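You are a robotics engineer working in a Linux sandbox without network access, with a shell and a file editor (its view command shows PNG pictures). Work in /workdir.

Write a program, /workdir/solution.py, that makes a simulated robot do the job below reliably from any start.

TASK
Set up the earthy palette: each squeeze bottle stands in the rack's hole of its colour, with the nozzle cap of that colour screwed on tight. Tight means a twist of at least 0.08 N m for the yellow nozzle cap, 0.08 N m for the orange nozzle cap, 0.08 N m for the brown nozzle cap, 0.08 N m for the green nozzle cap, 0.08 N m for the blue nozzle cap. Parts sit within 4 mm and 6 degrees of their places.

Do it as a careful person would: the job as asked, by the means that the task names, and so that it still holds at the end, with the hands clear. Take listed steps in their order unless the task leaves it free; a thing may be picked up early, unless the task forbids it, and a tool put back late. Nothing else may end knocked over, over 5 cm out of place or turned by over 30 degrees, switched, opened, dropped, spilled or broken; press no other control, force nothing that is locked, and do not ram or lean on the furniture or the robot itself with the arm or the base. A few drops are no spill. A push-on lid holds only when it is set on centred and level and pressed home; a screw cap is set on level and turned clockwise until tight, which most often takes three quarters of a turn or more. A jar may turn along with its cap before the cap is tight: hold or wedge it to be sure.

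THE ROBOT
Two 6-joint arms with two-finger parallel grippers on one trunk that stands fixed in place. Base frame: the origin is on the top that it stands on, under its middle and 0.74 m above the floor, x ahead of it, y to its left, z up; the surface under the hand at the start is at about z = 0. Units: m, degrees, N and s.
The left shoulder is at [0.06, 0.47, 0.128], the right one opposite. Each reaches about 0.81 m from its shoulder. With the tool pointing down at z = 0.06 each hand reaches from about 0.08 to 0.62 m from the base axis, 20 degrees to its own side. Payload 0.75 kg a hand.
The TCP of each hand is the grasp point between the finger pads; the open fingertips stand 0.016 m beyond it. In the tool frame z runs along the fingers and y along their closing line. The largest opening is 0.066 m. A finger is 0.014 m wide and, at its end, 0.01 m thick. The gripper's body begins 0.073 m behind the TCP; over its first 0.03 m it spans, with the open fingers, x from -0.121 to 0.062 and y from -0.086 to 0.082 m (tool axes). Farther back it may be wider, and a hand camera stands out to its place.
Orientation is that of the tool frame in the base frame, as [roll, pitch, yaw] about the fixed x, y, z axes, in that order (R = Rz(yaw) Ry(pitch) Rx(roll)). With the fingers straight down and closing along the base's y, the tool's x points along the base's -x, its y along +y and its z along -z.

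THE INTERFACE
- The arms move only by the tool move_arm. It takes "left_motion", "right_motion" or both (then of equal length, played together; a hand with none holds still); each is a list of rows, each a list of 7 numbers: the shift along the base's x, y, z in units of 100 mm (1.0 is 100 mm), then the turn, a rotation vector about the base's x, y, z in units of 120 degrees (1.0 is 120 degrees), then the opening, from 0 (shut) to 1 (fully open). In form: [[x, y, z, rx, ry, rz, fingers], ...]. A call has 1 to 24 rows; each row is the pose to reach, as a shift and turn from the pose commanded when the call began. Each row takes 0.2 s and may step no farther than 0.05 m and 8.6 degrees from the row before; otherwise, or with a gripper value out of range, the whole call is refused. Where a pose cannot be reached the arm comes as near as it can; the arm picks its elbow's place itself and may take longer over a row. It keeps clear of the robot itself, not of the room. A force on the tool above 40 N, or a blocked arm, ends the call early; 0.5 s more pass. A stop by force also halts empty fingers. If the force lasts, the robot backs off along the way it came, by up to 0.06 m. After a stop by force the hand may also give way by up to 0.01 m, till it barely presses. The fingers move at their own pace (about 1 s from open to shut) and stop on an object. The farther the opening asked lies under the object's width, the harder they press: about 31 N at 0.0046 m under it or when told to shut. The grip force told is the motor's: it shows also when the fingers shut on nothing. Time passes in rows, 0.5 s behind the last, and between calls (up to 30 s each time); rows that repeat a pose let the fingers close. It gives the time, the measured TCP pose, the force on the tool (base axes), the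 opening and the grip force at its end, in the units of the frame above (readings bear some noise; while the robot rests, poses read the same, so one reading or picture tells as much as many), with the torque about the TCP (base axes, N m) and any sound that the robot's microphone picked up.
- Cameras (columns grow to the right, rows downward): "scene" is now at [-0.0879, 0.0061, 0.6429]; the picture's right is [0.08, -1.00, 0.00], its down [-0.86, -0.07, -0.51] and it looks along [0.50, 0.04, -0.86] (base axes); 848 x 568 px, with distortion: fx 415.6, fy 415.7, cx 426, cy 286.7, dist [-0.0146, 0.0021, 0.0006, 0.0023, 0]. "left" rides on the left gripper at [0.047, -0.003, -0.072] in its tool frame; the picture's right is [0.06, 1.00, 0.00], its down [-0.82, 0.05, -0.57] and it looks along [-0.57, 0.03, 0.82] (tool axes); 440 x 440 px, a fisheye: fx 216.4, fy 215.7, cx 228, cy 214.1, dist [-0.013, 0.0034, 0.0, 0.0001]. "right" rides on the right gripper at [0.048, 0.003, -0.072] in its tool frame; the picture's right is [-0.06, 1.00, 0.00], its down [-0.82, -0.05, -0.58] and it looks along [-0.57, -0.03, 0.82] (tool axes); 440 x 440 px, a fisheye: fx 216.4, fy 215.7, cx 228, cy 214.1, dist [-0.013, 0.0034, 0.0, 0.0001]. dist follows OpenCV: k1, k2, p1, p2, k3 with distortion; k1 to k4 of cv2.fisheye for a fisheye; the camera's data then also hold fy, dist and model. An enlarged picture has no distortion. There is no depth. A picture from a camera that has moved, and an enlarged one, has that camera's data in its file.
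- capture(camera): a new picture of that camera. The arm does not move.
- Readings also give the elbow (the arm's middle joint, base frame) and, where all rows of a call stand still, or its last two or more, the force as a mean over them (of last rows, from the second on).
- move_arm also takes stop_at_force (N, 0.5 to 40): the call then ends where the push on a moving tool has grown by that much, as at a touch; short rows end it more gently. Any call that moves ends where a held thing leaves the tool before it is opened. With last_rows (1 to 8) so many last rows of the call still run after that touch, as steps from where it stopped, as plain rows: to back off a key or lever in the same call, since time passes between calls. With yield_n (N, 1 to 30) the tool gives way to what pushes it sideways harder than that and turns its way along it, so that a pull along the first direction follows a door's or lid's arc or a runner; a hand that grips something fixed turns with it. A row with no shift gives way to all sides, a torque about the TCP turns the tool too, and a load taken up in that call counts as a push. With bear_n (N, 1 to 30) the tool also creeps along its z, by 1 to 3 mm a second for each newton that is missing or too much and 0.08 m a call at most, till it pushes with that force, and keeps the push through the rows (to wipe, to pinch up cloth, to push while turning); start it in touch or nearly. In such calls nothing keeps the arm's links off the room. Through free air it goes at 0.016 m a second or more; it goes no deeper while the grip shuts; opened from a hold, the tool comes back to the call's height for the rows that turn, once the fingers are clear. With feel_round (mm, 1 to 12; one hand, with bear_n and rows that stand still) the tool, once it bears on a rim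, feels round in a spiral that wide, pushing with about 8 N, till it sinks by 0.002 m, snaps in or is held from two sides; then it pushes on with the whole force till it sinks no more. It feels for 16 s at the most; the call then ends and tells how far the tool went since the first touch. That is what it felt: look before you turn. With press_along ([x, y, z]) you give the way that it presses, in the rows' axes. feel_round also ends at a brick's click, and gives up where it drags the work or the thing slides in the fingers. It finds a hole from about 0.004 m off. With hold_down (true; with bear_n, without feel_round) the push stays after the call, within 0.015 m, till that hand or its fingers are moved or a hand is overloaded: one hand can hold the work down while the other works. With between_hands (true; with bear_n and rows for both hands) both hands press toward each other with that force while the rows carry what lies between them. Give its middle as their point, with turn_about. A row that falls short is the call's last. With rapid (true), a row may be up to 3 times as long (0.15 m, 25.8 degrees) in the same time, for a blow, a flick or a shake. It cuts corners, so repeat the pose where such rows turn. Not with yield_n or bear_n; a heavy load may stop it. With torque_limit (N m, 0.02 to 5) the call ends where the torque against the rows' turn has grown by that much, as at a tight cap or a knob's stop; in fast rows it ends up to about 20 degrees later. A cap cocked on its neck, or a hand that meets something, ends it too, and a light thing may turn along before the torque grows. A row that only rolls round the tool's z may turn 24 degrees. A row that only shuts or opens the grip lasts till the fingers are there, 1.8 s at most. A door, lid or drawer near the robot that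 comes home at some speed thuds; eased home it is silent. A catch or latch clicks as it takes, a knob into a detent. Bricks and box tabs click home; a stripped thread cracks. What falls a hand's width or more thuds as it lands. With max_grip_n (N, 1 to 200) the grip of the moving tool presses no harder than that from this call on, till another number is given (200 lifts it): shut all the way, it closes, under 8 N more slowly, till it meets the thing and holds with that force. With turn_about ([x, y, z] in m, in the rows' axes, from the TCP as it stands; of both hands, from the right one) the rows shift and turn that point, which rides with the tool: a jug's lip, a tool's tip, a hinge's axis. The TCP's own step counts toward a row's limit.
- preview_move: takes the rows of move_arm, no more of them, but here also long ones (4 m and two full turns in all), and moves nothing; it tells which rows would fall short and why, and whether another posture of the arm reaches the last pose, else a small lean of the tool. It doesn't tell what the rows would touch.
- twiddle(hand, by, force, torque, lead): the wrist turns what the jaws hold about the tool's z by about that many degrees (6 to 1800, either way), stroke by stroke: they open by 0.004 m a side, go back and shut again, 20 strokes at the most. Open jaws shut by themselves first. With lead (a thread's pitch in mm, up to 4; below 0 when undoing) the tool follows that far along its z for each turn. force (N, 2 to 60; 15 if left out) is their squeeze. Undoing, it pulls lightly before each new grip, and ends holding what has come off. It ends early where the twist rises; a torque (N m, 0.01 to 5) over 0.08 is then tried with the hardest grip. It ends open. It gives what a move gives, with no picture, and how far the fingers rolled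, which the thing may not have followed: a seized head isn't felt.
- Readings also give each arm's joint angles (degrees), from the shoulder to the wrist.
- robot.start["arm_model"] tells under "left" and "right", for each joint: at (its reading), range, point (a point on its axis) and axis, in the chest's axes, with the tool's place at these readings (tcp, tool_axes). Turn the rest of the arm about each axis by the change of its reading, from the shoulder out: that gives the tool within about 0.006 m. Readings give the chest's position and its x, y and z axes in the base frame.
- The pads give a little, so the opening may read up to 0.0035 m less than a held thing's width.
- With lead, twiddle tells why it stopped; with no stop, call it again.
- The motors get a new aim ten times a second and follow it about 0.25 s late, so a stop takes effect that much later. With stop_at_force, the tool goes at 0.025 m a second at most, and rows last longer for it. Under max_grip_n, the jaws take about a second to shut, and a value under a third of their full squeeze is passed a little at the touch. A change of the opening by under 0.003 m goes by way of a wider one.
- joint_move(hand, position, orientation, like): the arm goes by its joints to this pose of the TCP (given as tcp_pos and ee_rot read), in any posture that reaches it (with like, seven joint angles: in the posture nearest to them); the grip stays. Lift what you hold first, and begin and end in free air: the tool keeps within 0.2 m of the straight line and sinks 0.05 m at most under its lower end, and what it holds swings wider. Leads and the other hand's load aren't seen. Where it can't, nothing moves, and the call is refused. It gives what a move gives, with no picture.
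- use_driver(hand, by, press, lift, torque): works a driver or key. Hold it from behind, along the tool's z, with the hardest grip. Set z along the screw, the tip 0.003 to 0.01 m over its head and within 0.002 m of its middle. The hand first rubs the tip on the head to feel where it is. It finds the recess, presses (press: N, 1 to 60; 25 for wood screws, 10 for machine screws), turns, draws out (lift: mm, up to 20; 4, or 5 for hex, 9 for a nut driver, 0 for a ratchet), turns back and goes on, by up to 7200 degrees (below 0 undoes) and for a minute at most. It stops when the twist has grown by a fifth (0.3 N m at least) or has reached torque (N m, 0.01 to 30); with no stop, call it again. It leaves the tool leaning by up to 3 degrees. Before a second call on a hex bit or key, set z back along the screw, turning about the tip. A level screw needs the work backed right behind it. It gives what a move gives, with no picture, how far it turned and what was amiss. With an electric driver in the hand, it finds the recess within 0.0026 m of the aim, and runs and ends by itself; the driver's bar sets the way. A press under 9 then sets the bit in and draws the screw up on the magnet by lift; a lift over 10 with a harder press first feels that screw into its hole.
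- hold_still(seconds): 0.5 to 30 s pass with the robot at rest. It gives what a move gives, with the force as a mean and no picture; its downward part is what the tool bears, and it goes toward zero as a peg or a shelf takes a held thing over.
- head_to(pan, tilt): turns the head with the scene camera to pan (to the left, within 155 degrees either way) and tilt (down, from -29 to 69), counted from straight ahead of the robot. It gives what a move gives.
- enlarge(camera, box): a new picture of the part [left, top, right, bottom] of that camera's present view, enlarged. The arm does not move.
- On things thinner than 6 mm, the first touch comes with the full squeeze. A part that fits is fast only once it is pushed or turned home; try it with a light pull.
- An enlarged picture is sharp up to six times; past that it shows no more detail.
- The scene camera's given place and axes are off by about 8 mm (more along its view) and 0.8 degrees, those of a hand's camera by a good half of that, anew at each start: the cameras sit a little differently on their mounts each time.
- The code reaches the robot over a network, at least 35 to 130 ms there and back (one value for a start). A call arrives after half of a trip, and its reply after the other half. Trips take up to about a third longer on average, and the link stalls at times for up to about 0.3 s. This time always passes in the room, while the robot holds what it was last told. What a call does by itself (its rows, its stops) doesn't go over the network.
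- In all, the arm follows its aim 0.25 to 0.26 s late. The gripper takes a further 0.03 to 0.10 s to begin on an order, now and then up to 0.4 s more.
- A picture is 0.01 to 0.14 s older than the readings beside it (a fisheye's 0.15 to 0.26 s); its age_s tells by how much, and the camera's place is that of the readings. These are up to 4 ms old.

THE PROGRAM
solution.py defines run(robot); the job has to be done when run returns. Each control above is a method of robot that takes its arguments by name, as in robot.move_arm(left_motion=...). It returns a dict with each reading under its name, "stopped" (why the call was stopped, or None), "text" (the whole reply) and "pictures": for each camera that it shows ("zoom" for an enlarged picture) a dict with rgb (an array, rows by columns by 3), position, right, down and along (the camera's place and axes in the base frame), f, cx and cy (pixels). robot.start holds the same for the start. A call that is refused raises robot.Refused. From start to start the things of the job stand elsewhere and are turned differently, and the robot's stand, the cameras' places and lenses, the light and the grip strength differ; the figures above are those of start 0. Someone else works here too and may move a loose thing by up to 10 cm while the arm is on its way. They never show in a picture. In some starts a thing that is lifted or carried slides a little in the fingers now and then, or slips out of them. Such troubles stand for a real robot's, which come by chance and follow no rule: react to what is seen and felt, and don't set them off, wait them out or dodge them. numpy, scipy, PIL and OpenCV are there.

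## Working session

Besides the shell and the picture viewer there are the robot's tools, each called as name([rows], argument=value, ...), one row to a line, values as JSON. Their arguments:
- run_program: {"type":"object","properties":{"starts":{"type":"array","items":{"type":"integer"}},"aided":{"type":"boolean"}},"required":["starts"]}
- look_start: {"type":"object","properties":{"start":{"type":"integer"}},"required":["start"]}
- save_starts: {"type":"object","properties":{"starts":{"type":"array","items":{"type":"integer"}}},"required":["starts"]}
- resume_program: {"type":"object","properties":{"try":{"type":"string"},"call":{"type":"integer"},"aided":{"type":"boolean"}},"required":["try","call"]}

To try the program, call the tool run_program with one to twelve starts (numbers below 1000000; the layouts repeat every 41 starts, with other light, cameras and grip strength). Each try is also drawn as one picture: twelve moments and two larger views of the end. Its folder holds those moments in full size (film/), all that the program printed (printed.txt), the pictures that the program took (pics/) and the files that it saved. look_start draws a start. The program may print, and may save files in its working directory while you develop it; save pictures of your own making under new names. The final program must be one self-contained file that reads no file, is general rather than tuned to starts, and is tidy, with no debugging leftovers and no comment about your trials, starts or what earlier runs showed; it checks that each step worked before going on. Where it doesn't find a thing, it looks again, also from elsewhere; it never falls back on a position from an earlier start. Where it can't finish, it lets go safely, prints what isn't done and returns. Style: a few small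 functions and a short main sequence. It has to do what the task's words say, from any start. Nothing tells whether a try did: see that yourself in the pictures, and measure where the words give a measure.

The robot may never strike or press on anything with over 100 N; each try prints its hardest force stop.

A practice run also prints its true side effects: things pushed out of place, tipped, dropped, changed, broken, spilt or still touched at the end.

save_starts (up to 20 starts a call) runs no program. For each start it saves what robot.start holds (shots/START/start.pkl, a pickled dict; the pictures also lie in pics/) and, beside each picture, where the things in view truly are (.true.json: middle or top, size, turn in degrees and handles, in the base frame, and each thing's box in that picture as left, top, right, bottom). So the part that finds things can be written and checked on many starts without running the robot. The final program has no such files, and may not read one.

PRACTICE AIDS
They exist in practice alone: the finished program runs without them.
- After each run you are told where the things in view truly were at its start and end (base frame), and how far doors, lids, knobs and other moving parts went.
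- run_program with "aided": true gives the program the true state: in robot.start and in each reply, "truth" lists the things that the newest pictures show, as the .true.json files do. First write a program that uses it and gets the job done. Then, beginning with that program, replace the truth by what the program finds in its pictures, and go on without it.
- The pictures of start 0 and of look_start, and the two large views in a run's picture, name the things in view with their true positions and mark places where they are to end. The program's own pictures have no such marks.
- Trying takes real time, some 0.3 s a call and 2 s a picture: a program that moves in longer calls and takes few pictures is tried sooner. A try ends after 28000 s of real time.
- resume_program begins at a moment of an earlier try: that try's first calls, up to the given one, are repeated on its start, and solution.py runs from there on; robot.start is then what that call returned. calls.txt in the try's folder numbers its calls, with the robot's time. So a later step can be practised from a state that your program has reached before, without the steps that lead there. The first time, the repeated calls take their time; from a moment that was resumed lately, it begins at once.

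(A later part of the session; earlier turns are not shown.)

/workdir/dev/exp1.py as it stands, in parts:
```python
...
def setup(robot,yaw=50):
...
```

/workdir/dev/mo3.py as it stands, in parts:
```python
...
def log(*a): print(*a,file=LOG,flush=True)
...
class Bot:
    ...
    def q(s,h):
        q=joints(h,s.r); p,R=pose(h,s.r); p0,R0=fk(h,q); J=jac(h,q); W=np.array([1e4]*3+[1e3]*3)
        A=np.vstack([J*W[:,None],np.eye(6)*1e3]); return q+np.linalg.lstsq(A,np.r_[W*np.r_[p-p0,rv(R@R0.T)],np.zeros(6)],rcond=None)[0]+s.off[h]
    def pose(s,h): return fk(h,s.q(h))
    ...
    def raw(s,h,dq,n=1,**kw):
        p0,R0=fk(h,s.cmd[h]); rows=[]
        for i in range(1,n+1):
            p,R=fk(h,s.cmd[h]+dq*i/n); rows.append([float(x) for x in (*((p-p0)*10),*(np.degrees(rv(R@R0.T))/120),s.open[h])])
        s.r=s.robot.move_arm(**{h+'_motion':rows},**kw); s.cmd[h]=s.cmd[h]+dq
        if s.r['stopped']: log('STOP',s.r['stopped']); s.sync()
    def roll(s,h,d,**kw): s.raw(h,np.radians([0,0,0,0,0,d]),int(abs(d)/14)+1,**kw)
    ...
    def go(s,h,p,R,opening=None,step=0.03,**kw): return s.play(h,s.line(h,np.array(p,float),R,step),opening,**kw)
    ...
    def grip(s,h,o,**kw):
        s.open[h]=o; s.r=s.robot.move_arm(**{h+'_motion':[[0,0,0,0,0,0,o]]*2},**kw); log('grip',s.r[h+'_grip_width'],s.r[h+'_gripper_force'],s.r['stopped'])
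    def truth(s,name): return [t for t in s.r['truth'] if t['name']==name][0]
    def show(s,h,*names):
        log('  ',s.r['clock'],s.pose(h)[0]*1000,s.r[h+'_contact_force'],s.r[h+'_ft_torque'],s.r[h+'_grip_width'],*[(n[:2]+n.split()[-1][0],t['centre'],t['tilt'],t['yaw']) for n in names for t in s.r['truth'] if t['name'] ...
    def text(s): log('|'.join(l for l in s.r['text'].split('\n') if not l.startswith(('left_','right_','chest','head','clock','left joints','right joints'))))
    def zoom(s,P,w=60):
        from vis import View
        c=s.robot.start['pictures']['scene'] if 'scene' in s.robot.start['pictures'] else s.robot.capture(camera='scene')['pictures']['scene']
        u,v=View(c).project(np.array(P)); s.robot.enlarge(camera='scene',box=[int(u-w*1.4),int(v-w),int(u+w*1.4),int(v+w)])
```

run_program(starts=[15], aided=true)

```text
start 15: the program ran to its end; ended at 107 s after 86 calls; force stops 0; side effects: none; picture: runs/015_start15/film.png
truly, at the start (base frame, m): paint bottle rack middle [0.294, -0.021, 0.031], turned -91.0 degrees; yellow squeeze bottle middle [0.344, 0.29, 0.065], turned -134.0 degrees; orange squeeze bottle middle [0.153, 0.223, 0.065], turned -176.0 degrees; brown squeeze bottle middle [0.406, 0.087, 0.065], turned -61.0 degrees; green squeeze bottle middle [0.197, 0.4, 0.051], turned 36.0 degrees; blue squeeze bottle middle [0.161, 0.131, 0.065], turned -8.0 degrees; yellow nozzle cap middle [0.439, -0.037, 0.037], turned 60.0 degrees; orange nozzle cap middle [0.316, -0.312, 0.037], turned -153.0 degrees; brown nozzle cap middle [0.428, -0.215, 0.037], turned 148.0 degrees; green nozzle cap middle [0.162, -0.204, 0.037], turned 66.0 degrees; blue nozzle cap middle [0.212, -0.359, 0.037], turned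 37.0 degrees; bottle work board middle [0.301, -0.021, 0.007], turned -91.0 degrees; palette leaflet middle [0.577, -0.002, 0.133], turned -90.0 degrees
truly, at the end (base frame, m): paint bottle rack middle [0.29, -0.022, 0.031], turned -91.0 degrees; yellow squeeze bottle middle [0.344, 0.29, 0.065], turned -134.0 degrees; orange squeeze bottle middle [0.153, 0.223, 0.065], turned -176.0 degrees; brown squeeze bottle middle [0.296, -0.023, 0.073], turned -65.0 degrees; green squeeze bottle middle [0.197, 0.4, 0.051], turned 36.0 degrees; blue squeeze bottle middle [0.161, 0.131, 0.065], turned -8.0 degrees; yellow nozzle cap middle [0.439, -0.037, 0.037], turned 60.0 degrees; orange nozzle cap middle [0.316, -0.312, 0.037], turned -153.0 degrees; brown nozzle cap middle [0.296, -0.023, 0.134], turned -123.0 degrees; green nozzle cap middle [0.162, -0.204, 0.037], turned 66.0 degrees; blue nozzle cap middle [0.212, -0.359, 0.037], turned 37.0 degrees; bottle work board middle [0.301, -0.021, 0.007], turned -91.0 degrees; palette leaflet middle [0.577, -0.002, 0.133], turned -90.0 degrees
```

```bash
cd /workdir; cat $(ls -d runs/* | tail -1)/log.txt | sed -e "s/'//g" | tail -n +11
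```

```text
   55.2 [298.56 -20.01 146.12] [9.9, 18.4, 1.5] [0.14, -0.22, 0.01] 0.0274 (brc, [0.3, -0.022, 0.149], 0, 148.0) (brb, [0.3, -0.021, 0.073], 0, -61.0)
   56.9 [298.97 -19.29 135.3 ] [2.1, 4.1, 9.0] [-0.33, 0.15, 0.01] 0.0274 (brc, [0.3, -0.021, 0.139], 0, 148.0) (brb, [0.3, -0.021, 0.073], 0, -62.0)
[6.7, 13.6, 19.9] tz -0.02 z 134.9 0.139 cap 148.0 bot -62.0 rel 210.0 0 twist lag 0.04
[-0.2, -2.4, 10.2] tz 0.05 z 134.6 0.139 cap 96.0 bot -63.0 rel 159.0 1 twist lag 0.63
[-3.1, -9.4, 6.5] tz 0.02 z 134.2 0.138 cap 43.0 bot -64.0 rel 107.0 2 twist lag 0.55
[-6.0, -13.7, 6.4] tz 0.04 z 133.5 0.138 cap -9.0 bot -64.0 rel 55.0 1 twist lag 0.65
[0.8, -2.9, 11.5] tz 0.07 z 133.1 0.137 cap -62.0 bot -65.0 rel 3.0 2 twist lag 0.40
grip 0.0395 0.0 None
   69.8 [297.65 -21.32 131.45] [-3.9, -9.5, -0.8] [-0.17, 0.15, -0.04] 0.0395 (brc, [0.3, -0.022, 0.137], 0, -63.0) (brb, [0.3, -0.022, 0.073], 0, -65.0) (par, [0.293, -0.021, 0.031], 0, -91.0)
grip 0.0275 26.3 None
[7.6, 12.8, 19.4] tz 0.01 z 130.8 0.137 cap -63.0 bot -65.0 rel 2.0 0 twist lag 0.08
[4.6, 7.3, 16.3] tz 0.07 z 130.5 0.137 cap -77.0 bot -65.0 rel 348.0 0 twist lag 0.49
[-1.1, -2.1, 9.1] tz 0.09 z 130.5 0.137 cap -92.0 bot -65.0 rel 333.0 1 twist lag 0.78
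[3.6, 5.8, 12.5] tz 0.09 z 130.3 0.137 cap -107.0 bot -65.0 rel 318.0 1 twist lag 0.56
[-5.2, -11.8, 3.7] tz 0.03 z 130.4 0.137 cap -122.0 bot -65.0 rel 303.0 1 twist lag 0.61
[0.5, 0.0, 8.4] tz 0.07 z 130.4 0.137 cap -137.0 bot -65.0 rel 288.0 1 twist lag 0.62
[5.5, 7.9, 13.0] tz 0.12 z 130.1 0.137 cap -152.0 bot -65.0 rel 273.0 1 twist lag 0.57
[3.7, 3.3, 11.1] tz 0.11 z 129.8 0.136 cap -168.0 bot -65.0 rel 257.0 1 twist lag 0.41
[1.9, -2.0, 10.6] tz 0.06 z 130.0 0.136 cap 177.0 bot -65.0 rel 242.0 1 twist lag 0.59
[4.7, 1.8, 11.1] tz 0.03 z 129.8 0.136 cap 162.0 bot -65.0 rel 227.0 1 twist lag 0.29
[-1.7, -7.6, 7.5] tz 0.08 z 129.5 0.136 cap 148.0 bot -65.0 rel 213.0 1 twist lag 0.76
[0.0, -6.6, 8.4] tz 0.04 z 129.3 0.136 cap 132.0 bot -64.0 rel 196.0 1 twist lag 0.41
[3.5, 0.0, 11.5] tz 0.04 z 129.1 0.136 cap 117.0 bot -63.0 rel 180.0 1 twist lag 0.51
[-0.7, -4.8, 8.6] tz 0.05 z 128.9 0.136 cap 103.0 bot -63.0 rel 166.0 1 twist lag 0.78
[1.2, -4.5, 10.6] tz 0.06 z 128.8 0.136 cap 87.0 bot -63.0 rel 150.0 1 twist lag 0.54
grip 0.0396 0.1 None
   92.6 [298.74 -20.7  131.24] [-1.8, -3.8, 0.1] [-0.06, 0.08, -0.03] 0.0396 (brc, [0.297, -0.021, 0.135], 0, 87.0) (brb, [0.297, -0.021, 0.073], 0, -64.0) (par, [0.291, -0.022, 0.031], 0, -91.0)
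grip 0.0274 25.3 None
[6.0, 9.9, 20.0] tz 0.02 z 130.1 0.135 cap 87.0 bot -64.0 rel 151.0 1 twist lag -0.24
[0.4, 2.2, 14.4] tz 0.05 z 128.9 0.135 cap 35.0 bot -64.0 rel 99.0 0 twist lag 0.69
[1.1, -1.1, 13.7] tz 0.06 z 128.2 0.134 cap -17.0 bot -64.0 rel 47.0 0 twist lag 0.57
[2.1, 0.4, 13.7] tz 0.06 z 127.5 0.134 cap -70.0 bot -64.0 rel 354.0 0 twist lag 0.75
[1.7, 2.1, 15.6] tz 0.08 z 127.0 0.134 cap -123.0 bot -64.0 rel 301.0 0 twist lag 0.77
grip 0.0396 0.0 None
   106.7 [297.91 -20.43 130.84] [2.0, 6.4, 5.5] [-0.23, 0.15, -0.02] 0.0396 (brc, [0.296, -0.023, 0.134], 0, -123.0) (brb, [0.296, -0.023, 0.073], 0, -65.0) (par, [0.29, -0.022, 0.031], 0, -91.0)
```

```bash
cd /workdir && ls -la . dev runs | head -100
```

```text
.:
total 36
drwxr-xr-x  7 agent agent 4096 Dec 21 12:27 .
drwxr-xr-x 22 root  root  4096 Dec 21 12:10 ..
drwxr-xr-x  3 agent agent 4096 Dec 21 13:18 dev
drwxr-xr-x  2 agent agent 4096 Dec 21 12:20 pics
drwxr-xr-x 17 agent agent 4096 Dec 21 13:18 runs
drwxr-xr-x 32 agent agent 4096 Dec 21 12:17 shots
-rw-r--r--  1 agent agent  847 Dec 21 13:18 solution.py
drwxr-xr-x  3 agent agent 4096 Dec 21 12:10 start0

dev:
total 108
drwxr-xr-x 3 agent agent  4096 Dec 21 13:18 .
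drwxr-xr-x 7 agent agent  4096 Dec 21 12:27 ..
drwxr-xr-x 2 agent agent  4096 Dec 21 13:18 __pycache__
-rw-r--r-- 1 agent agent  1700 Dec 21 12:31 an1.py
-rw-r--r-- 1 agent agent  1287 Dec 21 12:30 an2.py
-rw-r--r-- 1 agent agent   963 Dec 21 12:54 an3.py
-rw-r--r-- 1 agent agent  1023 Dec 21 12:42 an4.py
-rw-r--r-- 1 agent agent  1522 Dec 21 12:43 an5.py
-rw-r--r-- 1 agent agent  1568 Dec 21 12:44 an6.py
-rw-r--r-- 1 agent agent 14069 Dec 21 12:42 cal13.pkl
-rw-r--r-- 1 agent agent 14069 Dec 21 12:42 cal15.pkl
-rw-r--r-- 1 agent agent  1089 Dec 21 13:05 exp1.py
-rw-r--r-- 1 agent agent  2007 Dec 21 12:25 kin.py
-rw-r--r-- 1 agent agent  2145 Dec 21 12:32 mo.py
-rw-r--r-- 1 agent agent  3430 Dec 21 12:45 mo2.py
-rw-r--r-- 1 agent agent  4481 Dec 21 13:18 mo3.py
-rw-r--r-- 1 agent agent  1009 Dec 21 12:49 mont.py
-rw-r--r-- 1 agent agent  2999 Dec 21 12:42 vis.py
-rw-r--r-- 1 agent agent   471 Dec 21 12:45 x13.pkl
-rw-r--r-- 1 agent agent   471 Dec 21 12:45 x15.pkl

runs:
total 68
drwxr-xr-x 17 agent agent 4096 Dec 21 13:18 .
drwxr-xr-x  7 agent agent 4096 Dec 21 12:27 ..
drwxr-xr-x  3 agent agent 4096 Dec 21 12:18 003_start14
drwxr-xr-x  4 agent agent 4096 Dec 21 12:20 004_start0
drwxr-xr-x  4 agent agent 4096 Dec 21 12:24 005_start0
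drwxr-xr-x  4 agent agent 4096 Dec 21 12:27 006_start0
drwxr-xr-x  4 agent agent 4096 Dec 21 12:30 007_start0
drwxr-xr-x  4 agent agent 4096 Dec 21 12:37 008_start13
drwxr-xr-x  4 agent agent 4096 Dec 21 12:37 008_start15
drwxr-xr-x  4 agent agent 4096 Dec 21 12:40 009_start13
drwxr-xr-x  4 agent agent 4096 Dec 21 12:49 010_start15
drwxr-xr-x  3 agent agent 4096 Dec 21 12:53 011_start15
drwxr-xr-x  4 agent agent 4096 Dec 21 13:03 012_start13
drwxr-xr-x  4 agent agent 4096 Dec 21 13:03 012_start21
drwxr-xr-x  4 agent agent 4096 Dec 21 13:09 013_start15
drwxr-xr-x  4 agent agent 4096 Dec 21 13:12 014_start15
drwxr-xr-x  4 agent agent 4096 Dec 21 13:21 015_start15
```

```bash
cd /workdir && cat solution.py && echo ------- && cat dev/kin.py && echo ------- && cat dev/mo3.py && echo ------- && cat dev/exp1.py
```

```text
import sys; sys.path.insert(0,'/workdir/dev')
from exp1 import *
def run(robot):
    b,top,R=setup(robot,150); h='right'
    b.go(h,top+[0,0,.018-.008],R,step=.003); b.show(h,C,B)
    def sh():
        c,t=b.truth(C),b.truth(B); log(b.r[h+'_contact_force'],'tz',b.r[h+'_ft_torque'][2],'z %.1f'%(b.pose(h)[0][2]*1000),c['centre'][2],'cap',c['yaw'],'bot',t['yaw'],'rel',(c['yaw']-t['yaw'])%360,t['tilt'],'twist lag %.2f'%np.degrees(b.cmd[h][5]-b.q(h)[5]+b.off[h][5]))
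        if 'sound' in b.r['text']: b.text()
    for k in range(3):
        p,R=fk(h,b.cmd[h]); dq=ik(h,p-[0,0,.010+.003*k],R,b.cmd[h])-b.cmd[h]; b.raw(h,dq,3); sh()
        for i in range(14 if k==1 else 4):
            b.roll(h,15 if k==1 else 210/4); sh()
        b.raw(h,-dq,3); 
        b.grip(h,.6); b.roll(h,-210); b.zoom(top,30); b.show(h,C,B,K)
        if k<2: b.grip(h,0)
-------
import numpy as np
from scipy.spatial.transform import Rotation as Rot
SIDE={'left':1,'right':-1}
def rx(a): c,s=np.cos(a),np.sin(a); return np.array([[1,0,0],[0,c,-s],[0,s,c]])
def ry(a): c,s=np.cos(a),np.sin(a); return np.array([[c,0,s],[0,1,0],[-s,0,c]])
def rz(a): c,s=np.cos(a),np.sin(a); return np.array([[c,-s,0],[s,c,0],[0,0,1]])
HAND=0.1997
def shoulder(side): return np.array([0.06,0.47*SIDE[side],0.128])
def joints(side,r):
    q=np.radians(r[side+'_joint angles']); m=-SIDE[side]
    return np.array([m*q[0],q[1],q[3],m*q[4],q[5],m*q[6]])
def chain(side,q):
    S=shoulder(side); A=rz(q[0]); E=S+A@ry(q[1])@[0.06,0,0.3]
    F=A@ry(q[1]+q[2]-np.pi/2); W=E+0.3*F[:,0]
    G=F@rx(q[3]); H=G@ry(q[4])@rx(q[5])
    R=H@ry(np.pi/2); p=W+HAND*R[:,2]
    axes=np.array([[0,0,1.],A[:,1],A[:,1],F[:,0],G[:,1],H[:,0]])
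    pts=np.array([S,S,E,W,W,W])
    return p,R,axes,pts
def fk(side,q): return chain(side,q)[:2]
def jac(side,q):
    p,R,ax,pts=chain(side,q)
    return np.vstack([np.cross(ax,p-pts).T,ax.T])
def wrap(a): return (a+np.pi)%(2*np.pi)-np.pi
LIM=np.radians([[-175,175],[-104,70],[2,178],[-175,175],[-105,126],[-175,175]])
def ik(side,p,R,near=None):
    d=p-HAND*R[:,2]-shoulder(side); a=np.arctan2(d[1],d[0]); L=np.linalg.norm(d); U=np.hypot(.06,.3)
    c=(U*U+L*L-.09)/(2*U*L)
    if abs(c)>1: return None
    s=np.arctan2(np.hypot(d[0],d[1]),d[2])-np.arccos(c)-np.arctan2(.06,.3)
    e=np.pi-np.arccos(np.clip((U*U+.09-L*L)/(.6*U),-1,1))+np.arctan2(.06,.3)
    M=(rz(a)@ry(s+e-np.pi/2)).T@R@ry(-np.pi/2)
    b=np.arccos(np.clip(M[0,0],-1,1)); r=np.arctan2(M[1,0],-M[2,0]); t=np.arctan2(M[0,1],M[0,2])
    sols=[np.array([a,s,e,r,b,t]),np.array([a,s,e,wrap(r+np.pi),-b,wrap(t+np.pi)])]
    near=np.array([0,0,0,0,1.5,t]) if near is None else near
    return min(sols,key=lambda q:np.abs(q-near)[3:].sum())
def pose(side,r): return np.array(r[side+'_tcp_pos']),Rot.from_euler('xyz',r[side+'_ee_rot'],degrees=True).as_matrix()
def down(yaw): return rz(np.radians(yaw))@np.diag([-1.,1,-1])
-------
import numpy as np, pickle
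from kin import *
LOG=open('log.txt','w')
np.set_printoptions(precision=2,suppress=True,linewidth=170)
def log(*a): print(*a,file=LOG,flush=True)
BAND=np.radians([0.13,1.05,0.45,0.18,0.25,0.15])
def tool(yaw,tilt=0,az=0):
    return rz(np.radians(az))@ry(-np.radians(tilt))@rz(-np.radians(az))@down(yaw)
def rv(R): return Rot.from_matrix(R).as_rotvec()
def sag(h,q):
    p,R,ax,pts=chain(h,q); S,E,W=pts[0],pts[2],pts[3]
    ms=[(0.8,(S+E)/2,1),(0.7,(E+W)/2,2),(0.9,W+0.09*R[:,2]-0.01*R[:,0],5)]
    G=np.array([sum(m*np.cross(c-pts[j],[0,0,-9.81])@ax[j] for m,c,k in ms if k>=j) for j in range(6)])
    return -np.radians(G*[0,.18,.1,.55,.55,2])
class Bot:
    def __init__(s,robot,st):
        s.robot=robot; s.r=robot.start
        x=pickle.load(open(f'/workdir/dev/x{st}.pkl','rb')); s.off={'left':x[:6],'right':x[18:24]}
        s.open={h:1 if s.r[h+'_gripper_force']<3 else 0 for h in SIDE}; s.lag={h:np.zeros(6) for h in SIDE}; s.cmd={}
        for h in SIDE:
            p=[0.36,0.3*SIDE[h],0.26]; s.r=robot.joint_move(hand=h,position=p,orientation=[180,0,180]); s.cmd[h]=ik(h,np.array(p),down(0),joints(h,s.r))
    def q(s,h):
        q=joints(h,s.r); p,R=pose(h,s.r); p0,R0=fk(h,q); J=jac(h,q); W=np.array([1e4]*3+[1e3]*3)
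        A=np.vstack([J*W[:,None],np.eye(6)*1e3]); return q+np.linalg.lstsq(A,np.r_[W*np.r_[p-p0,rv(R@R0.T)],np.zeros(6)],rcond=None)[0]+s.off[h]
    def pose(s,h): return fk(h,s.q(h))
    def play(s,h,qs,opening=None,**kw):
        if opening is not None: s.open[h]=opening
        for k in range(0,len(qs),24):
            q0=s.q(h); lag=s.lag[h]; p0,R0=fk(h,s.cmd[h]); rows=[]; bias=s.cmd[h]-q0-lag-sag(h,q0)
            for q in qs[k:k+24]:
                lag=np.clip(lag+np.clip((q-q0)/np.radians(.15),-2,2)*BAND,-BAND,BAND); q0=q
                cmd=q+lag+bias+sag(h,q); p,R=fk(h,cmd); rows.append([float(x) for x in (*((p-p0)*10),*(np.degrees(rv(R@R0.T))/120),s.open[h])])
            s.r=s.robot.move_arm(**{h+'_motion':rows},**kw); s.lag[h]=np.clip(q+lag-s.q(h),-BAND,BAND); s.cmd[h]=cmd
            if s.r['stopped']: log('STOP',s.r['stopped']); s.sync(); return False
        return True
    def sync(s): s.lag={h:np.zeros(6) for h in SIDE}; s.cmd={h:s.q(h)-s.off[h] for h in SIDE}
    def raw(s,h,dq,n=1,**kw):
        p0,R0=fk(h,s.cmd[h]); rows=[]
        for i in range(1,n+1):
            p,R=fk(h,s.cmd[h]+dq*i/n); rows.append([float(x) for x in (*((p-p0)*10),*(np.degrees(rv(R@R0.T))/120),s.open[h])])
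        s.r=s.robot.move_arm(**{h+'_motion':rows},**kw); s.cmd[h]=s.cmd[h]+dq
        if s.r['stopped']: log('STOP',s.r['stopped']); s.sync()
    def roll(s,h,d,**kw): s.raw(h,np.radians([0,0,0,0,0,d]),int(abs(d)/14)+1,**kw)
    def line(s,h,p,R,step=0.03,turn=6):
        q=s.q(h); p0,R0=fk(h,q); w=rv(R@R0.T)
        n=int(max(np.linalg.norm(p-p0)/step,np.degrees(np.linalg.norm(w))/turn))+1; qs=[]
        for i in range(1,n+1):
            q=ik(h,p0+(p-p0)*i/n,Rot.from_rotvec(w*i/n).as_matrix()@R0,q); qs.append(q)
        return qs
    def go(s,h,p,R,opening=None,step=0.03,**kw): return s.play(h,s.line(h,np.array(p,float),R,step),opening,**kw)
    def err(s,h,p,R):
        pm,Rm=s.pose(h); return np.r_[(p-pm)*1000,np.degrees(rv(R@Rm.T))]
    def fine(s,h,p,R,tol=.7,n=6,**kw):
        es=[]
        for i in range(n):
            s.go(h,p,R,**kw); e=s.err(h,p,R); es.append(round(float(np.linalg.norm(e[:3])),1))
            if es[-1]<tol and np.linalg.norm(e[3:])<.5: break
        log('fine',es,e)
    def grip(s,h,o,**kw):
        s.open[h]=o; s.r=s.robot.move_arm(**{h+'_motion':[[0,0,0,0,0,0,o]]*2},**kw); log('grip',s.r[h+'_grip_width'],s.r[h+'_gripper_force'],s.r['stopped'])
    def truth(s,name): return [t for t in s.r['truth'] if t['name']==name][0]
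    def show(s,h,*names):
        log('  ',s.r['clock'],s.pose(h)[0]*1000,s.r[h+'_contact_force'],s.r[h+'_ft_torque'],s.r[h+'_grip_width'],*[(n[:2]+n.split()[-1][0],t['centre'],t['tilt'],t['yaw']) for n in names for t in s.r['truth'] if t['name']==n])
    def text(s): log('|'.join(l for l in s.r['text'].split('\n') if not l.startswith(('left_','right_','chest','head','clock','left joints','right joints'))))
    def zoom(s,P,w=60):
        from vis import View
        c=s.robot.start['pictures']['scene'] if 'scene' in s.robot.start['pictures'] else s.robot.capture(camera='scene')['pictures']['scene']
        u,v=View(c).project(np.array(P)); s.robot.enlarge(camera='scene',box=[int(u-w*1.4),int(v-w),int(u+w*1.4),int(v+w)])
-------
from mo3 import *
B='brown squeeze bottle'; C='brown nozzle cap'; K='paint bottle rack'
def setup(robot,yaw=50):
    b=Bot(robot,15)
    h='left'; R=tool(-50)
    for i in range(2): c=np.array(b.truth(B)['centre']); b.go(h,c+[0,0,.09],R)
    b.go(h,c+[0,0,.012],R,step=.015); b.grip(h,0); b.go(h,c+[0,0,.065],R)
    rk=b.truth(K); hole=np.array(rk['centre'])+rz(np.radians(rk['yaw']))@[0,.007,.017]
    b.fine(h,hole+[0,0,.063+.008],R); d=np.array(b.truth(B)['centre'])-b.pose(h)[0]; hole[:2]-=d[:2]; b.fine(h,hole+[0,0,.063+.008],R)
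    b.go(h,hole+[0,0,.063-.022],R,step=.004); b.show(h,B,K)
    b.grip(h,.85); b.go(h,hole+[0,0,.11],R); b.go(h,[0.33,0.3,0.22],R)
    h='right'; R=tool(yaw)
    for i in range(2): c=np.array(b.truth(C)['centre']); c[2]=.014; b.go(h,c+[0,0,.08],R)
    b.fine(h,c+[0,0,.018],R,step=.015); b.grip(h,0); b.show(h,C)
    b.go(h,c+[0,0,.14],R)
    top=np.array(b.truth(B)['centre'])+[0,0,.051]
    b.fine(h,top+[0,0,.018+.006],R); d=np.array(b.truth(C)['centre'])-b.pose(h)[0]; top[:2]-=d[:2]; b.fine(h,top+[0,0,.018+.006],R); b.show(h,C,B)
    return b,top,R
```

```bash
cd /workdir && cat dev/vis.py && echo ------ && cat dev/an5.py && echo ----- && cat dev/mont.py && echo ----- && cat runs/015_start15/log.txt && ls runs/015_start15 runs/015_start15/*/
```

```text
import numpy as np, cv2
from scipy.spatial.transform import Rotation as Rot
from scipy.optimize import least_squares
class View:
    def __init__(s,pic):
        s.rgb=pic['rgb']; s.p=np.array(pic['position'],float)
        s.R=Rot.from_matrix(np.array([pic['right'],pic['down'],pic['along']]).T).as_matrix()
        s.f=np.array([pic['f'],pic.get('fy',pic['f'])]); s.c=np.array([pic['cx'],pic['cy']]); s.model=pic.get('model'); s.k=pic.get('dist')
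        s.img=s.rgb.astype(np.float32)
    def local(s,C):
        x=C[...,:2]/np.maximum(C[...,2:],1e-3); r2=(x*x).sum(-1,keepdims=True)
        if s.model=='fisheye':
            r=np.linalg.norm(C[...,:2],axis=-1,keepdims=True)+1e-12; t=np.arctan2(r,C[...,2:]); t2=t*t
            x=C[...,:2]/r*t*(1+t2*(s.k[0]+t2*(s.k[1]+t2*(s.k[2]+t2*s.k[3]))))
        elif s.model=='radial':
            k1,k2,p1,p2=s.k[:4]; a,b=x[...,:1],x[...,1:]
            x=x*(1+r2*(k1+k2*r2))+np.concatenate([2*p1*a*b+p2*(r2+2*a*a),p1*(r2+2*b*b)+2*p2*a*b],-1)
        return x*s.f+s.c
    def project(s,P): return s.local((P-s.p)@s.R)
    def sample(s,uv,img=None):
        img=s.img if img is None else img
        sh=uv.shape[:-1]; u=uv.reshape(sh[0],-1,2).astype(np.float32)
        return cv2.remap(img,u[...,0],u[...,1],cv2.INTER_LINEAR,borderValue=0).reshape(*sh,*img.shape[2:])
def rack_edges():
    P,T=[],[]
    def rect(cx,cy,w,h,n,m):
        for t in (np.arange(n)+.5)/n-.5:
            for g in (-1,1): P.append((cx+t*w,cy+g*h/2,0)); T.append((1,0,0))
        for t in (np.arange(m)+.5)/m-.5:
            for g in (-1,1): P.append((cx+g*w/2,cy+t*h,0)); T.append((0,1,0))
    rect(0,0,.33,.082,30,10)
    for i in range(5):
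        x=.064*(i-2); rect(x,-.029,.046,.018,6,3)
        for a in np.arange(24)*np.pi/12: P.append((x+.0207*np.cos(a),.007+.0207*np.sin(a),0)); T.append((-np.sin(a),np.cos(a),0))
    return np.array(P),np.array(T,float)
def find_edges(v,P,T,reach):
    uv=v.project(P); t=v.project(P+1e-4*T)-uv; t/=np.linalg.norm(t,axis=1,keepdims=True)+1e-12; n=t[:,::-1]*[1,-1]
    k=np.arange(-reach-2,reach+2.1,.5)
    prof=sum(v.sample(uv[:,None]+k[None,:,None]*n[:,None]+o*t[:,None]) for o in (-1,0,1))/3
    g=np.linalg.norm(prof[:,4:]-prof[:,:-4],axis=-1); k=k[2:-2]
    dark=(np.minimum(prof[:,4:].max(-1),prof[:,:-4].max(-1))<38); g[dark]=0
    i=np.clip((g*np.exp(-.5*(k/reach)**2)).argmax(1),1,len(k)-2); j=np.arange(len(i))
    a,b,c=g[j,i-1],g[j,i],g[j,i+1]
    d=k[i]+.5*np.clip((a-c)/(2*(a-2*b+c)-1e-6),-1,1)
    ok=(b>15)&(b>=a)&(b>=c)
    return uv+d[:,None]*n,n,ok
def fit_cam(v,P,T,reaches=(12,8,5,3,2,2)):
    for reach in reaches:
        uv,n,ok=find_edges(v,P,T,reach); p0,R0=v.p,v.R
        def res(x): return ((v.local((P[ok]-p0-x[:3])@(Rot.from_rotvec(x[3:]).as_matrix()@R0))-uv[ok])*n[ok]).sum(1)
        s=least_squares(res,np.zeros(6),loss='cauchy',f_scale=reach/5,x_scale=[.01]*3+[.05]*3)
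        v.p=p0+s.x[:3]; v.R=Rot.from_rotvec(s.x[3:]).as_matrix()@R0
    return (np.abs(s.fun)<.7).sum(),np.median(np.abs(s.fun))
------
import pickle,sys
from vis import *
from kin import *
np.set_printoptions(precision=2,suppress=True,linewidth=200)
def grav(h,q):
    p,R,ax,pts=chain(h,q); S,E,W=pts[0],pts[2],pts[3]
    ms=[(0.8,(S+E)/2,1),(0.7,(E+W)/2,2),(0.9,W+0.09*R[:,2]-0.01*R[:,0],5)]
    return np.array([sum(m*np.cross(c-pts[j],[0,0,-9.81])@ax[j] for m,c,k in ms if k>=j) for j in range(6)])
for st in (13,15):
  d=pickle.load(open(f'cal{st}.pkl','rb'))
  for flex in (0,1):
    def res(x,show=False):
        out=[]
        dR=rz(x[-1]); c=np.array([.3,0,.048])
        for k,h in enumerate(SIDE):
            y=x[k*18:k*18+18]; rr=[]
            for hh,q,p,R,p0,R0,pc,Rc,sc in d:
                if hh!=h or sc<150: continue
                pt,Rt=fk(h,q+y[:6]+flex*y[12:18]*grav(h,q))
                cp=pt+Rt@(R.T@(p0-p)+y[6:9]); cR=Rt@Rot.from_rotvec(y[9:12]).as_matrix()@R.T@R0
                pc=c+dR@(pc-c)+x[-4:-1]; Rc=dR@Rc
                e=Rot.from_matrix(Rc@cR.T).as_rotvec()
                rr.append(np.r_[(pc-cp+np.cross(e,c-pc))*1000,np.degrees(e)*4])
            out+=list(np.ravel(rr))+list(y[:6]/.04)+list(y[6:9]/.004)+list(y[9:12]/.008)+list(y[12:]/.02)
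            if show: print(st,h,'flex',flex,'dq',np.degrees(y[:6]),'cam',y[6:9]*1000,np.degrees(y[9:12]),'fl',np.degrees(y[12:]),'\n     rms',np.sqrt((np.array(rr)**2).mean(0))/[1,1,1,4,4,4])
        if show: print('  rack',x[-4:-1]*1000,np.degrees(x[-1]))
        return np.r_[out,x[-4:-1]/.005,x[-1]/.02]
    s=least_squares(res,np.zeros(40),x_scale=.01); res(s.x,True)
-----
import sys,glob,cv2,numpy as np
def mont(files,cols=3,w=560,out='/workdir/pics/a.png'):
    ims=[]
    for f in files:
        im=cv2.imread(f) if isinstance(f,str) else f
        h=int(w*.72); s=min(w/im.shape[1],h/im.shape[0]); im=cv2.resize(im,None,fx=s,fy=s,interpolation=cv2.INTER_AREA)
        t=np.zeros((h,w,3),np.uint8); t[:min(h,im.shape[0]),:min(w,im.shape[1])]=im[:h,:w]
        if isinstance(f,str): cv2.putText(t,f.split('/')[-1][:-4],(4,16),0,.5,(255,255,0),1)
        ims.append(t)
    while len(ims)%cols: ims.append(0*ims[0])
    cv2.imwrite(out,np.vstack([np.hstack(ims[i:i+cols]) for i in range(0,len(ims),cols)]))
if __name__=='__main__':
    d=sorted(glob.glob('/workdir/runs/*'+(sys.argv[1] if len(sys.argv)>1 else '')))[-1]
    fs=[f for f in sorted(glob.glob(d+'/pics/*.png')) if '/000_' not in f]
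    if len(sys.argv)>3: fs=[f for f in fs if int(sys.argv[2])<=int(f.split('/')[-1].split('_')[0])<=int(sys.argv[3])]
    mont(fs[:12],3 if len(fs)<=9 else 4,480 if len(fs)<=9 else 400)
-----
grip 0.0386 25.8 None
fine [8.1, 1.4, 2.7, 1.6, 2.0, 2.8] [-0.4  -0.24  2.72 -0.17 -0.07  0.  ]
fine [2.1, 3.2, 2.4, 2.7, 1.1, 1.1] [-0.41  0.03  0.98 -0.11 -0.1  -0.08]
   22.9 [302.57 -21.56  84.66] [11.6, -24.7, 2.2] [0.2, 0.16, -0.01] 0.0386 ('brb', [0.3, -0.021, 0.074], 0, -61.0) ('par', [0.294, -0.021, 0.031], 0, -91.0)
grip 0.0559 0.0 None
fine [1.1, 1.8, 1.7, 1.6, 1.0, 1.3] [ 0.52 -0.81 -0.88 -0.14  0.23 -0.23]
grip 0.0274 26.3 None
   42.8 [ 427.07 -214.32   32.98] [-5.8, -4.6, 1.6] [-0.09, 0.27, -0.03] 0.0274 ('brc', [0.427, -0.216, 0.037], 0, 148.0)
fine [5.4, 1.2, 1.5, 2.1, 1.6, 0.3] [-0.28  0.08  0.04  0.02 -0.01 -0.02]
fine [4.4, 1.7, 2.0, 0.7, 1.4, 2.2] [ 0.72  0.93  1.88  0.15 -0.08 -0.04]
   55.2 [298.56 -20.01 146.12] [9.9, 18.4, 1.5] [0.14, -0.22, 0.01] 0.0274 ('brc', [0.3, -0.022, 0.149], 0, 148.0) ('brb', [0.3, -0.021, 0.073], 0, -61.0)
   56.9 [298.97 -19.29 135.3 ] [2.1, 4.1, 9.0] [-0.33, 0.15, 0.01] 0.0274 ('brc', [0.3, -0.021, 0.139], 0, 148.0) ('brb', [0.3, -0.021, 0.073], 0, -62.0)
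[6.7, 13.6, 19.9] tz -0.02 z 134.9 0.139 cap 148.0 bot -62.0 rel 210.0 0 twist lag 0.04
[-0.2, -2.4, 10.2] tz 0.05 z 134.6 0.139 cap 96.0 bot -63.0 rel 159.0 1 twist lag 0.63
[-3.1, -9.4, 6.5] tz 0.02 z 134.2 0.138 cap 43.0 bot -64.0 rel 107.0 2 twist lag 0.55
[-6.0, -13.7, 6.4] tz 0.04 z 133.5 0.138 cap -9.0 bot -64.0 rel 55.0 1 twist lag 0.65
[0.8, -2.9, 11.5] tz 0.07 z 133.1 0.137 cap -62.0 bot -65.0 rel 3.0 2 twist lag 0.40
grip 0.0395 0.0 None
   69.8 [297.65 -21.32 131.45] [-3.9, -9.5, -0.8] [-0.17, 0.15, -0.04] 0.0395 ('brc', [0.3, -0.022, 0.137], 0, -63.0) ('brb', [0.3, -0.022, 0.073], 0, -65.0) ('par', [0.293, -0.021, 0.031], 0, -91.0)
grip 0.0275 26.3 None
[7.6, 12.8, 19.4] tz 0.01 z 130.8 0.137 cap -63.0 bot -65.0 rel 2.0 0 twist lag 0.08
[4.6, 7.3, 16.3] tz 0.07 z 130.5 0.137 cap -77.0 bot -65.0 rel 348.0 0 twist lag 0.49
[-1.1, -2.1, 9.1] tz 0.09 z 130.5 0.137 cap -92.0 bot -65.0 rel 333.0 1 twist lag 0.78
[3.6, 5.8, 12.5] tz 0.09 z 130.3 0.137 cap -107.0 bot -65.0 rel 318.0 1 twist lag 0.56
[-5.2, -11.8, 3.7] tz 0.03 z 130.4 0.137 cap -122.0 bot -65.0 rel 303.0 1 twist lag 0.61
[0.5, 0.0, 8.4] tz 0.07 z 130.4 0.137 cap -137.0 bot -65.0 rel 288.0 1 twist lag 0.62
[5.5, 7.9, 13.0] tz 0.12 z 130.1 0.137 cap -152.0 bot -65.0 rel 273.0 1 twist lag 0.57
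[3.7, 3.3, 11.1] tz 0.11 z 129.8 0.136 cap -168.0 bot -65.0 rel 257.0 1 twist lag 0.41
[1.9, -2.0, 10.6] tz 0.06 z 130.0 0.136 cap 177.0 bot -65.0 rel 242.0 1 twist lag 0.59
[4.7, 1.8, 11.1] tz 0.03 z 129.8 0.136 cap 162.0 bot -65.0 rel 227.0 1 twist lag 0.29
[-1.7, -7.6, 7.5] tz 0.08 z 129.5 0.136 cap 148.0 bot -65.0 rel 213.0 1 twist lag 0.76
[0.0, -6.6, 8.4] tz 0.04 z 129.3 0.136 cap 132.0 bot -64.0 rel 196.0 1 twist lag 0.41
[3.5, 0.0, 11.5] tz 0.04 z 129.1 0.136 cap 117.0 bot -63.0 rel 180.0 1 twist lag 0.51
[-0.7, -4.8, 8.6] tz 0.05 z 128.9 0.136 cap 103.0 bot -63.0 rel 166.0 1 twist lag 0.78
[1.2, -4.5, 10.6] tz 0.06 z 128.8 0.136 cap 87.0 bot -63.0 rel 150.0 1 twist lag 0.54
grip 0.0396 0.1 None
   92.6 [298.74 -20.7  131.24] [-1.8, -3.8, 0.1] [-0.06, 0.08, -0.03] 0.0396 ('brc', [0.297, -0.021, 0.135], 0, 87.0) ('brb', [0.297, -0.021, 0.073], 0, -64.0) ('par', [0.291, -0.022, 0.031], 0, -91.0)
grip 0.0274 25.3 None
[6.0, 9.9, 20.0] tz 0.02 z 130.1 0.135 cap 87.0 bot -64.0 rel 151.0 1 twist lag -0.24
[0.4, 2.2, 14.4] tz 0.05 z 128.9 0.135 cap 35.0 bot -64.0 rel 99.0 0 twist lag 0.69
[1.1, -1.1, 13.7] tz 0.06 z 128.2 0.134 cap -17.0 bot -64.0 rel 47.0 0 twist lag 0.57
[2.1, 0.4, 13.7] tz 0.06 z 127.5 0.134 cap -70.0 bot -64.0 rel 354.0 0 twist lag 0.75
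[1.7, 2.1, 15.6] tz 0.08 z 127.0 0.134 cap -123.0 bot -64.0 rel 301.0 0 twist lag 0.77
grip 0.0396 0.0 None
   106.7 [297.91 -20.43 130.84] [2.0, 6.4, 5.5] [-0.23, 0.15, -0.02] 0.0396 ('brc', [0.296, -0.023, 0.134], 0, -123.0) ('brb', [0.296, -0.023, 0.073], 0, -65.0) ('par', [0.29, -0.022, 0.031], 0, -91.0)
runs/015_start15:
calls.txt
film
film.png
log.txt
pics
printed.txt
solution.py

runs/015_start15/film/:
00_0s.png
01_10s.png
02_23s.png
03_28s.png
04_39s.png
05_50s.png
06_61s.png
07_72s.png
08_83s.png
09_89s.png
10_99s.png
11_107s.png

runs/015_start15/pics/:
000_left.json
000_left.png
000_right.json
000_right.png
000_scene.json
000_scene.png
068_zoom.json
068_zoom.png
092_zoom.json
092_zoom.png
105_zoom.json
105_zoom.png
```

View /workdir/start0/pics/000_scene.png

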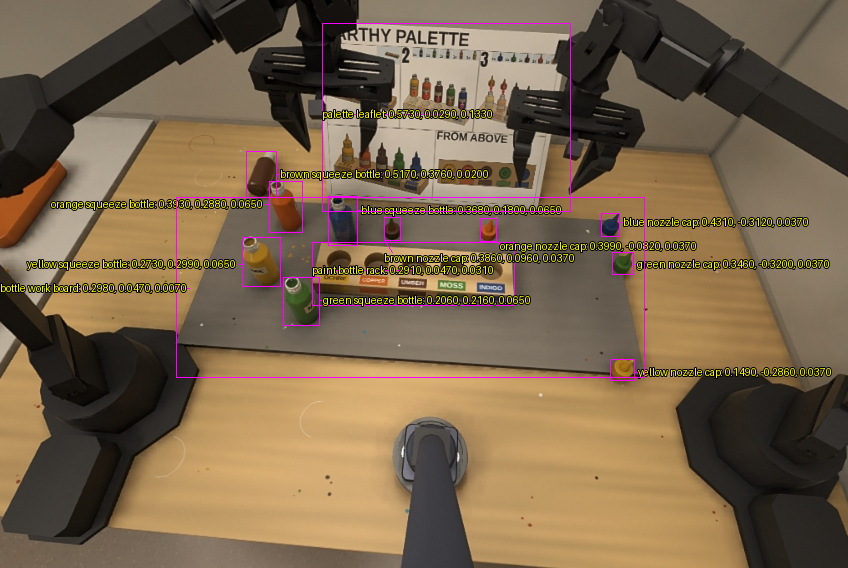

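```bash
cd /workdir && cat > solution.py <<'EOF'
import sys; sys.path.insert(0,'/workdir/dev')
from exp1 import *
def run(robot):
    b,top,R=setup(robot,150); h='right'
    b.go(h,top+[0,0,.018-.008],R,step=.003); b.show(h,C,B)
    def sh():
        c,t=b.truth(C),b.truth(B); log(b.r[h+'_contact_force'],'tz',b.r[h+'_ft_torque'][2],'z %.1f'%(b.pose(h)[0][2]*1000),c['centre'][2],'cap',c['yaw'],'bot',t['yaw'],'rel',(c['yaw']-t['yaw'])%360,t['tilt'],'twist lag %.2f'%np.degrees(b.cmd[h][5]-b.q(h)[5]+b.off[h][5]))
        if 'sound' in b.r['text']: b.text()
    for k in range(5):
        p,R=fk(h,b.cmd[h]); dq=ik(h,p-[0,0,.010+.002*k],R,b.cmd[h])-b.cmd[h]; b.raw(h,dq,3); sh()
        n=14 if k==3 else 4 if k==4 else 1
        for i in range(n):
            b.roll(h,210/n); sh()
        b.raw(h,-dq,3); 
        b.grip(h,.6); b.roll(h,-210); b.show(h,C,B,K)
        if k>1: b.zoom(top,30)
        if k<4: b.grip(h,0)
    b.go(h,top+[0,0,.1],R)
EOF
```

```text
(no output)
```

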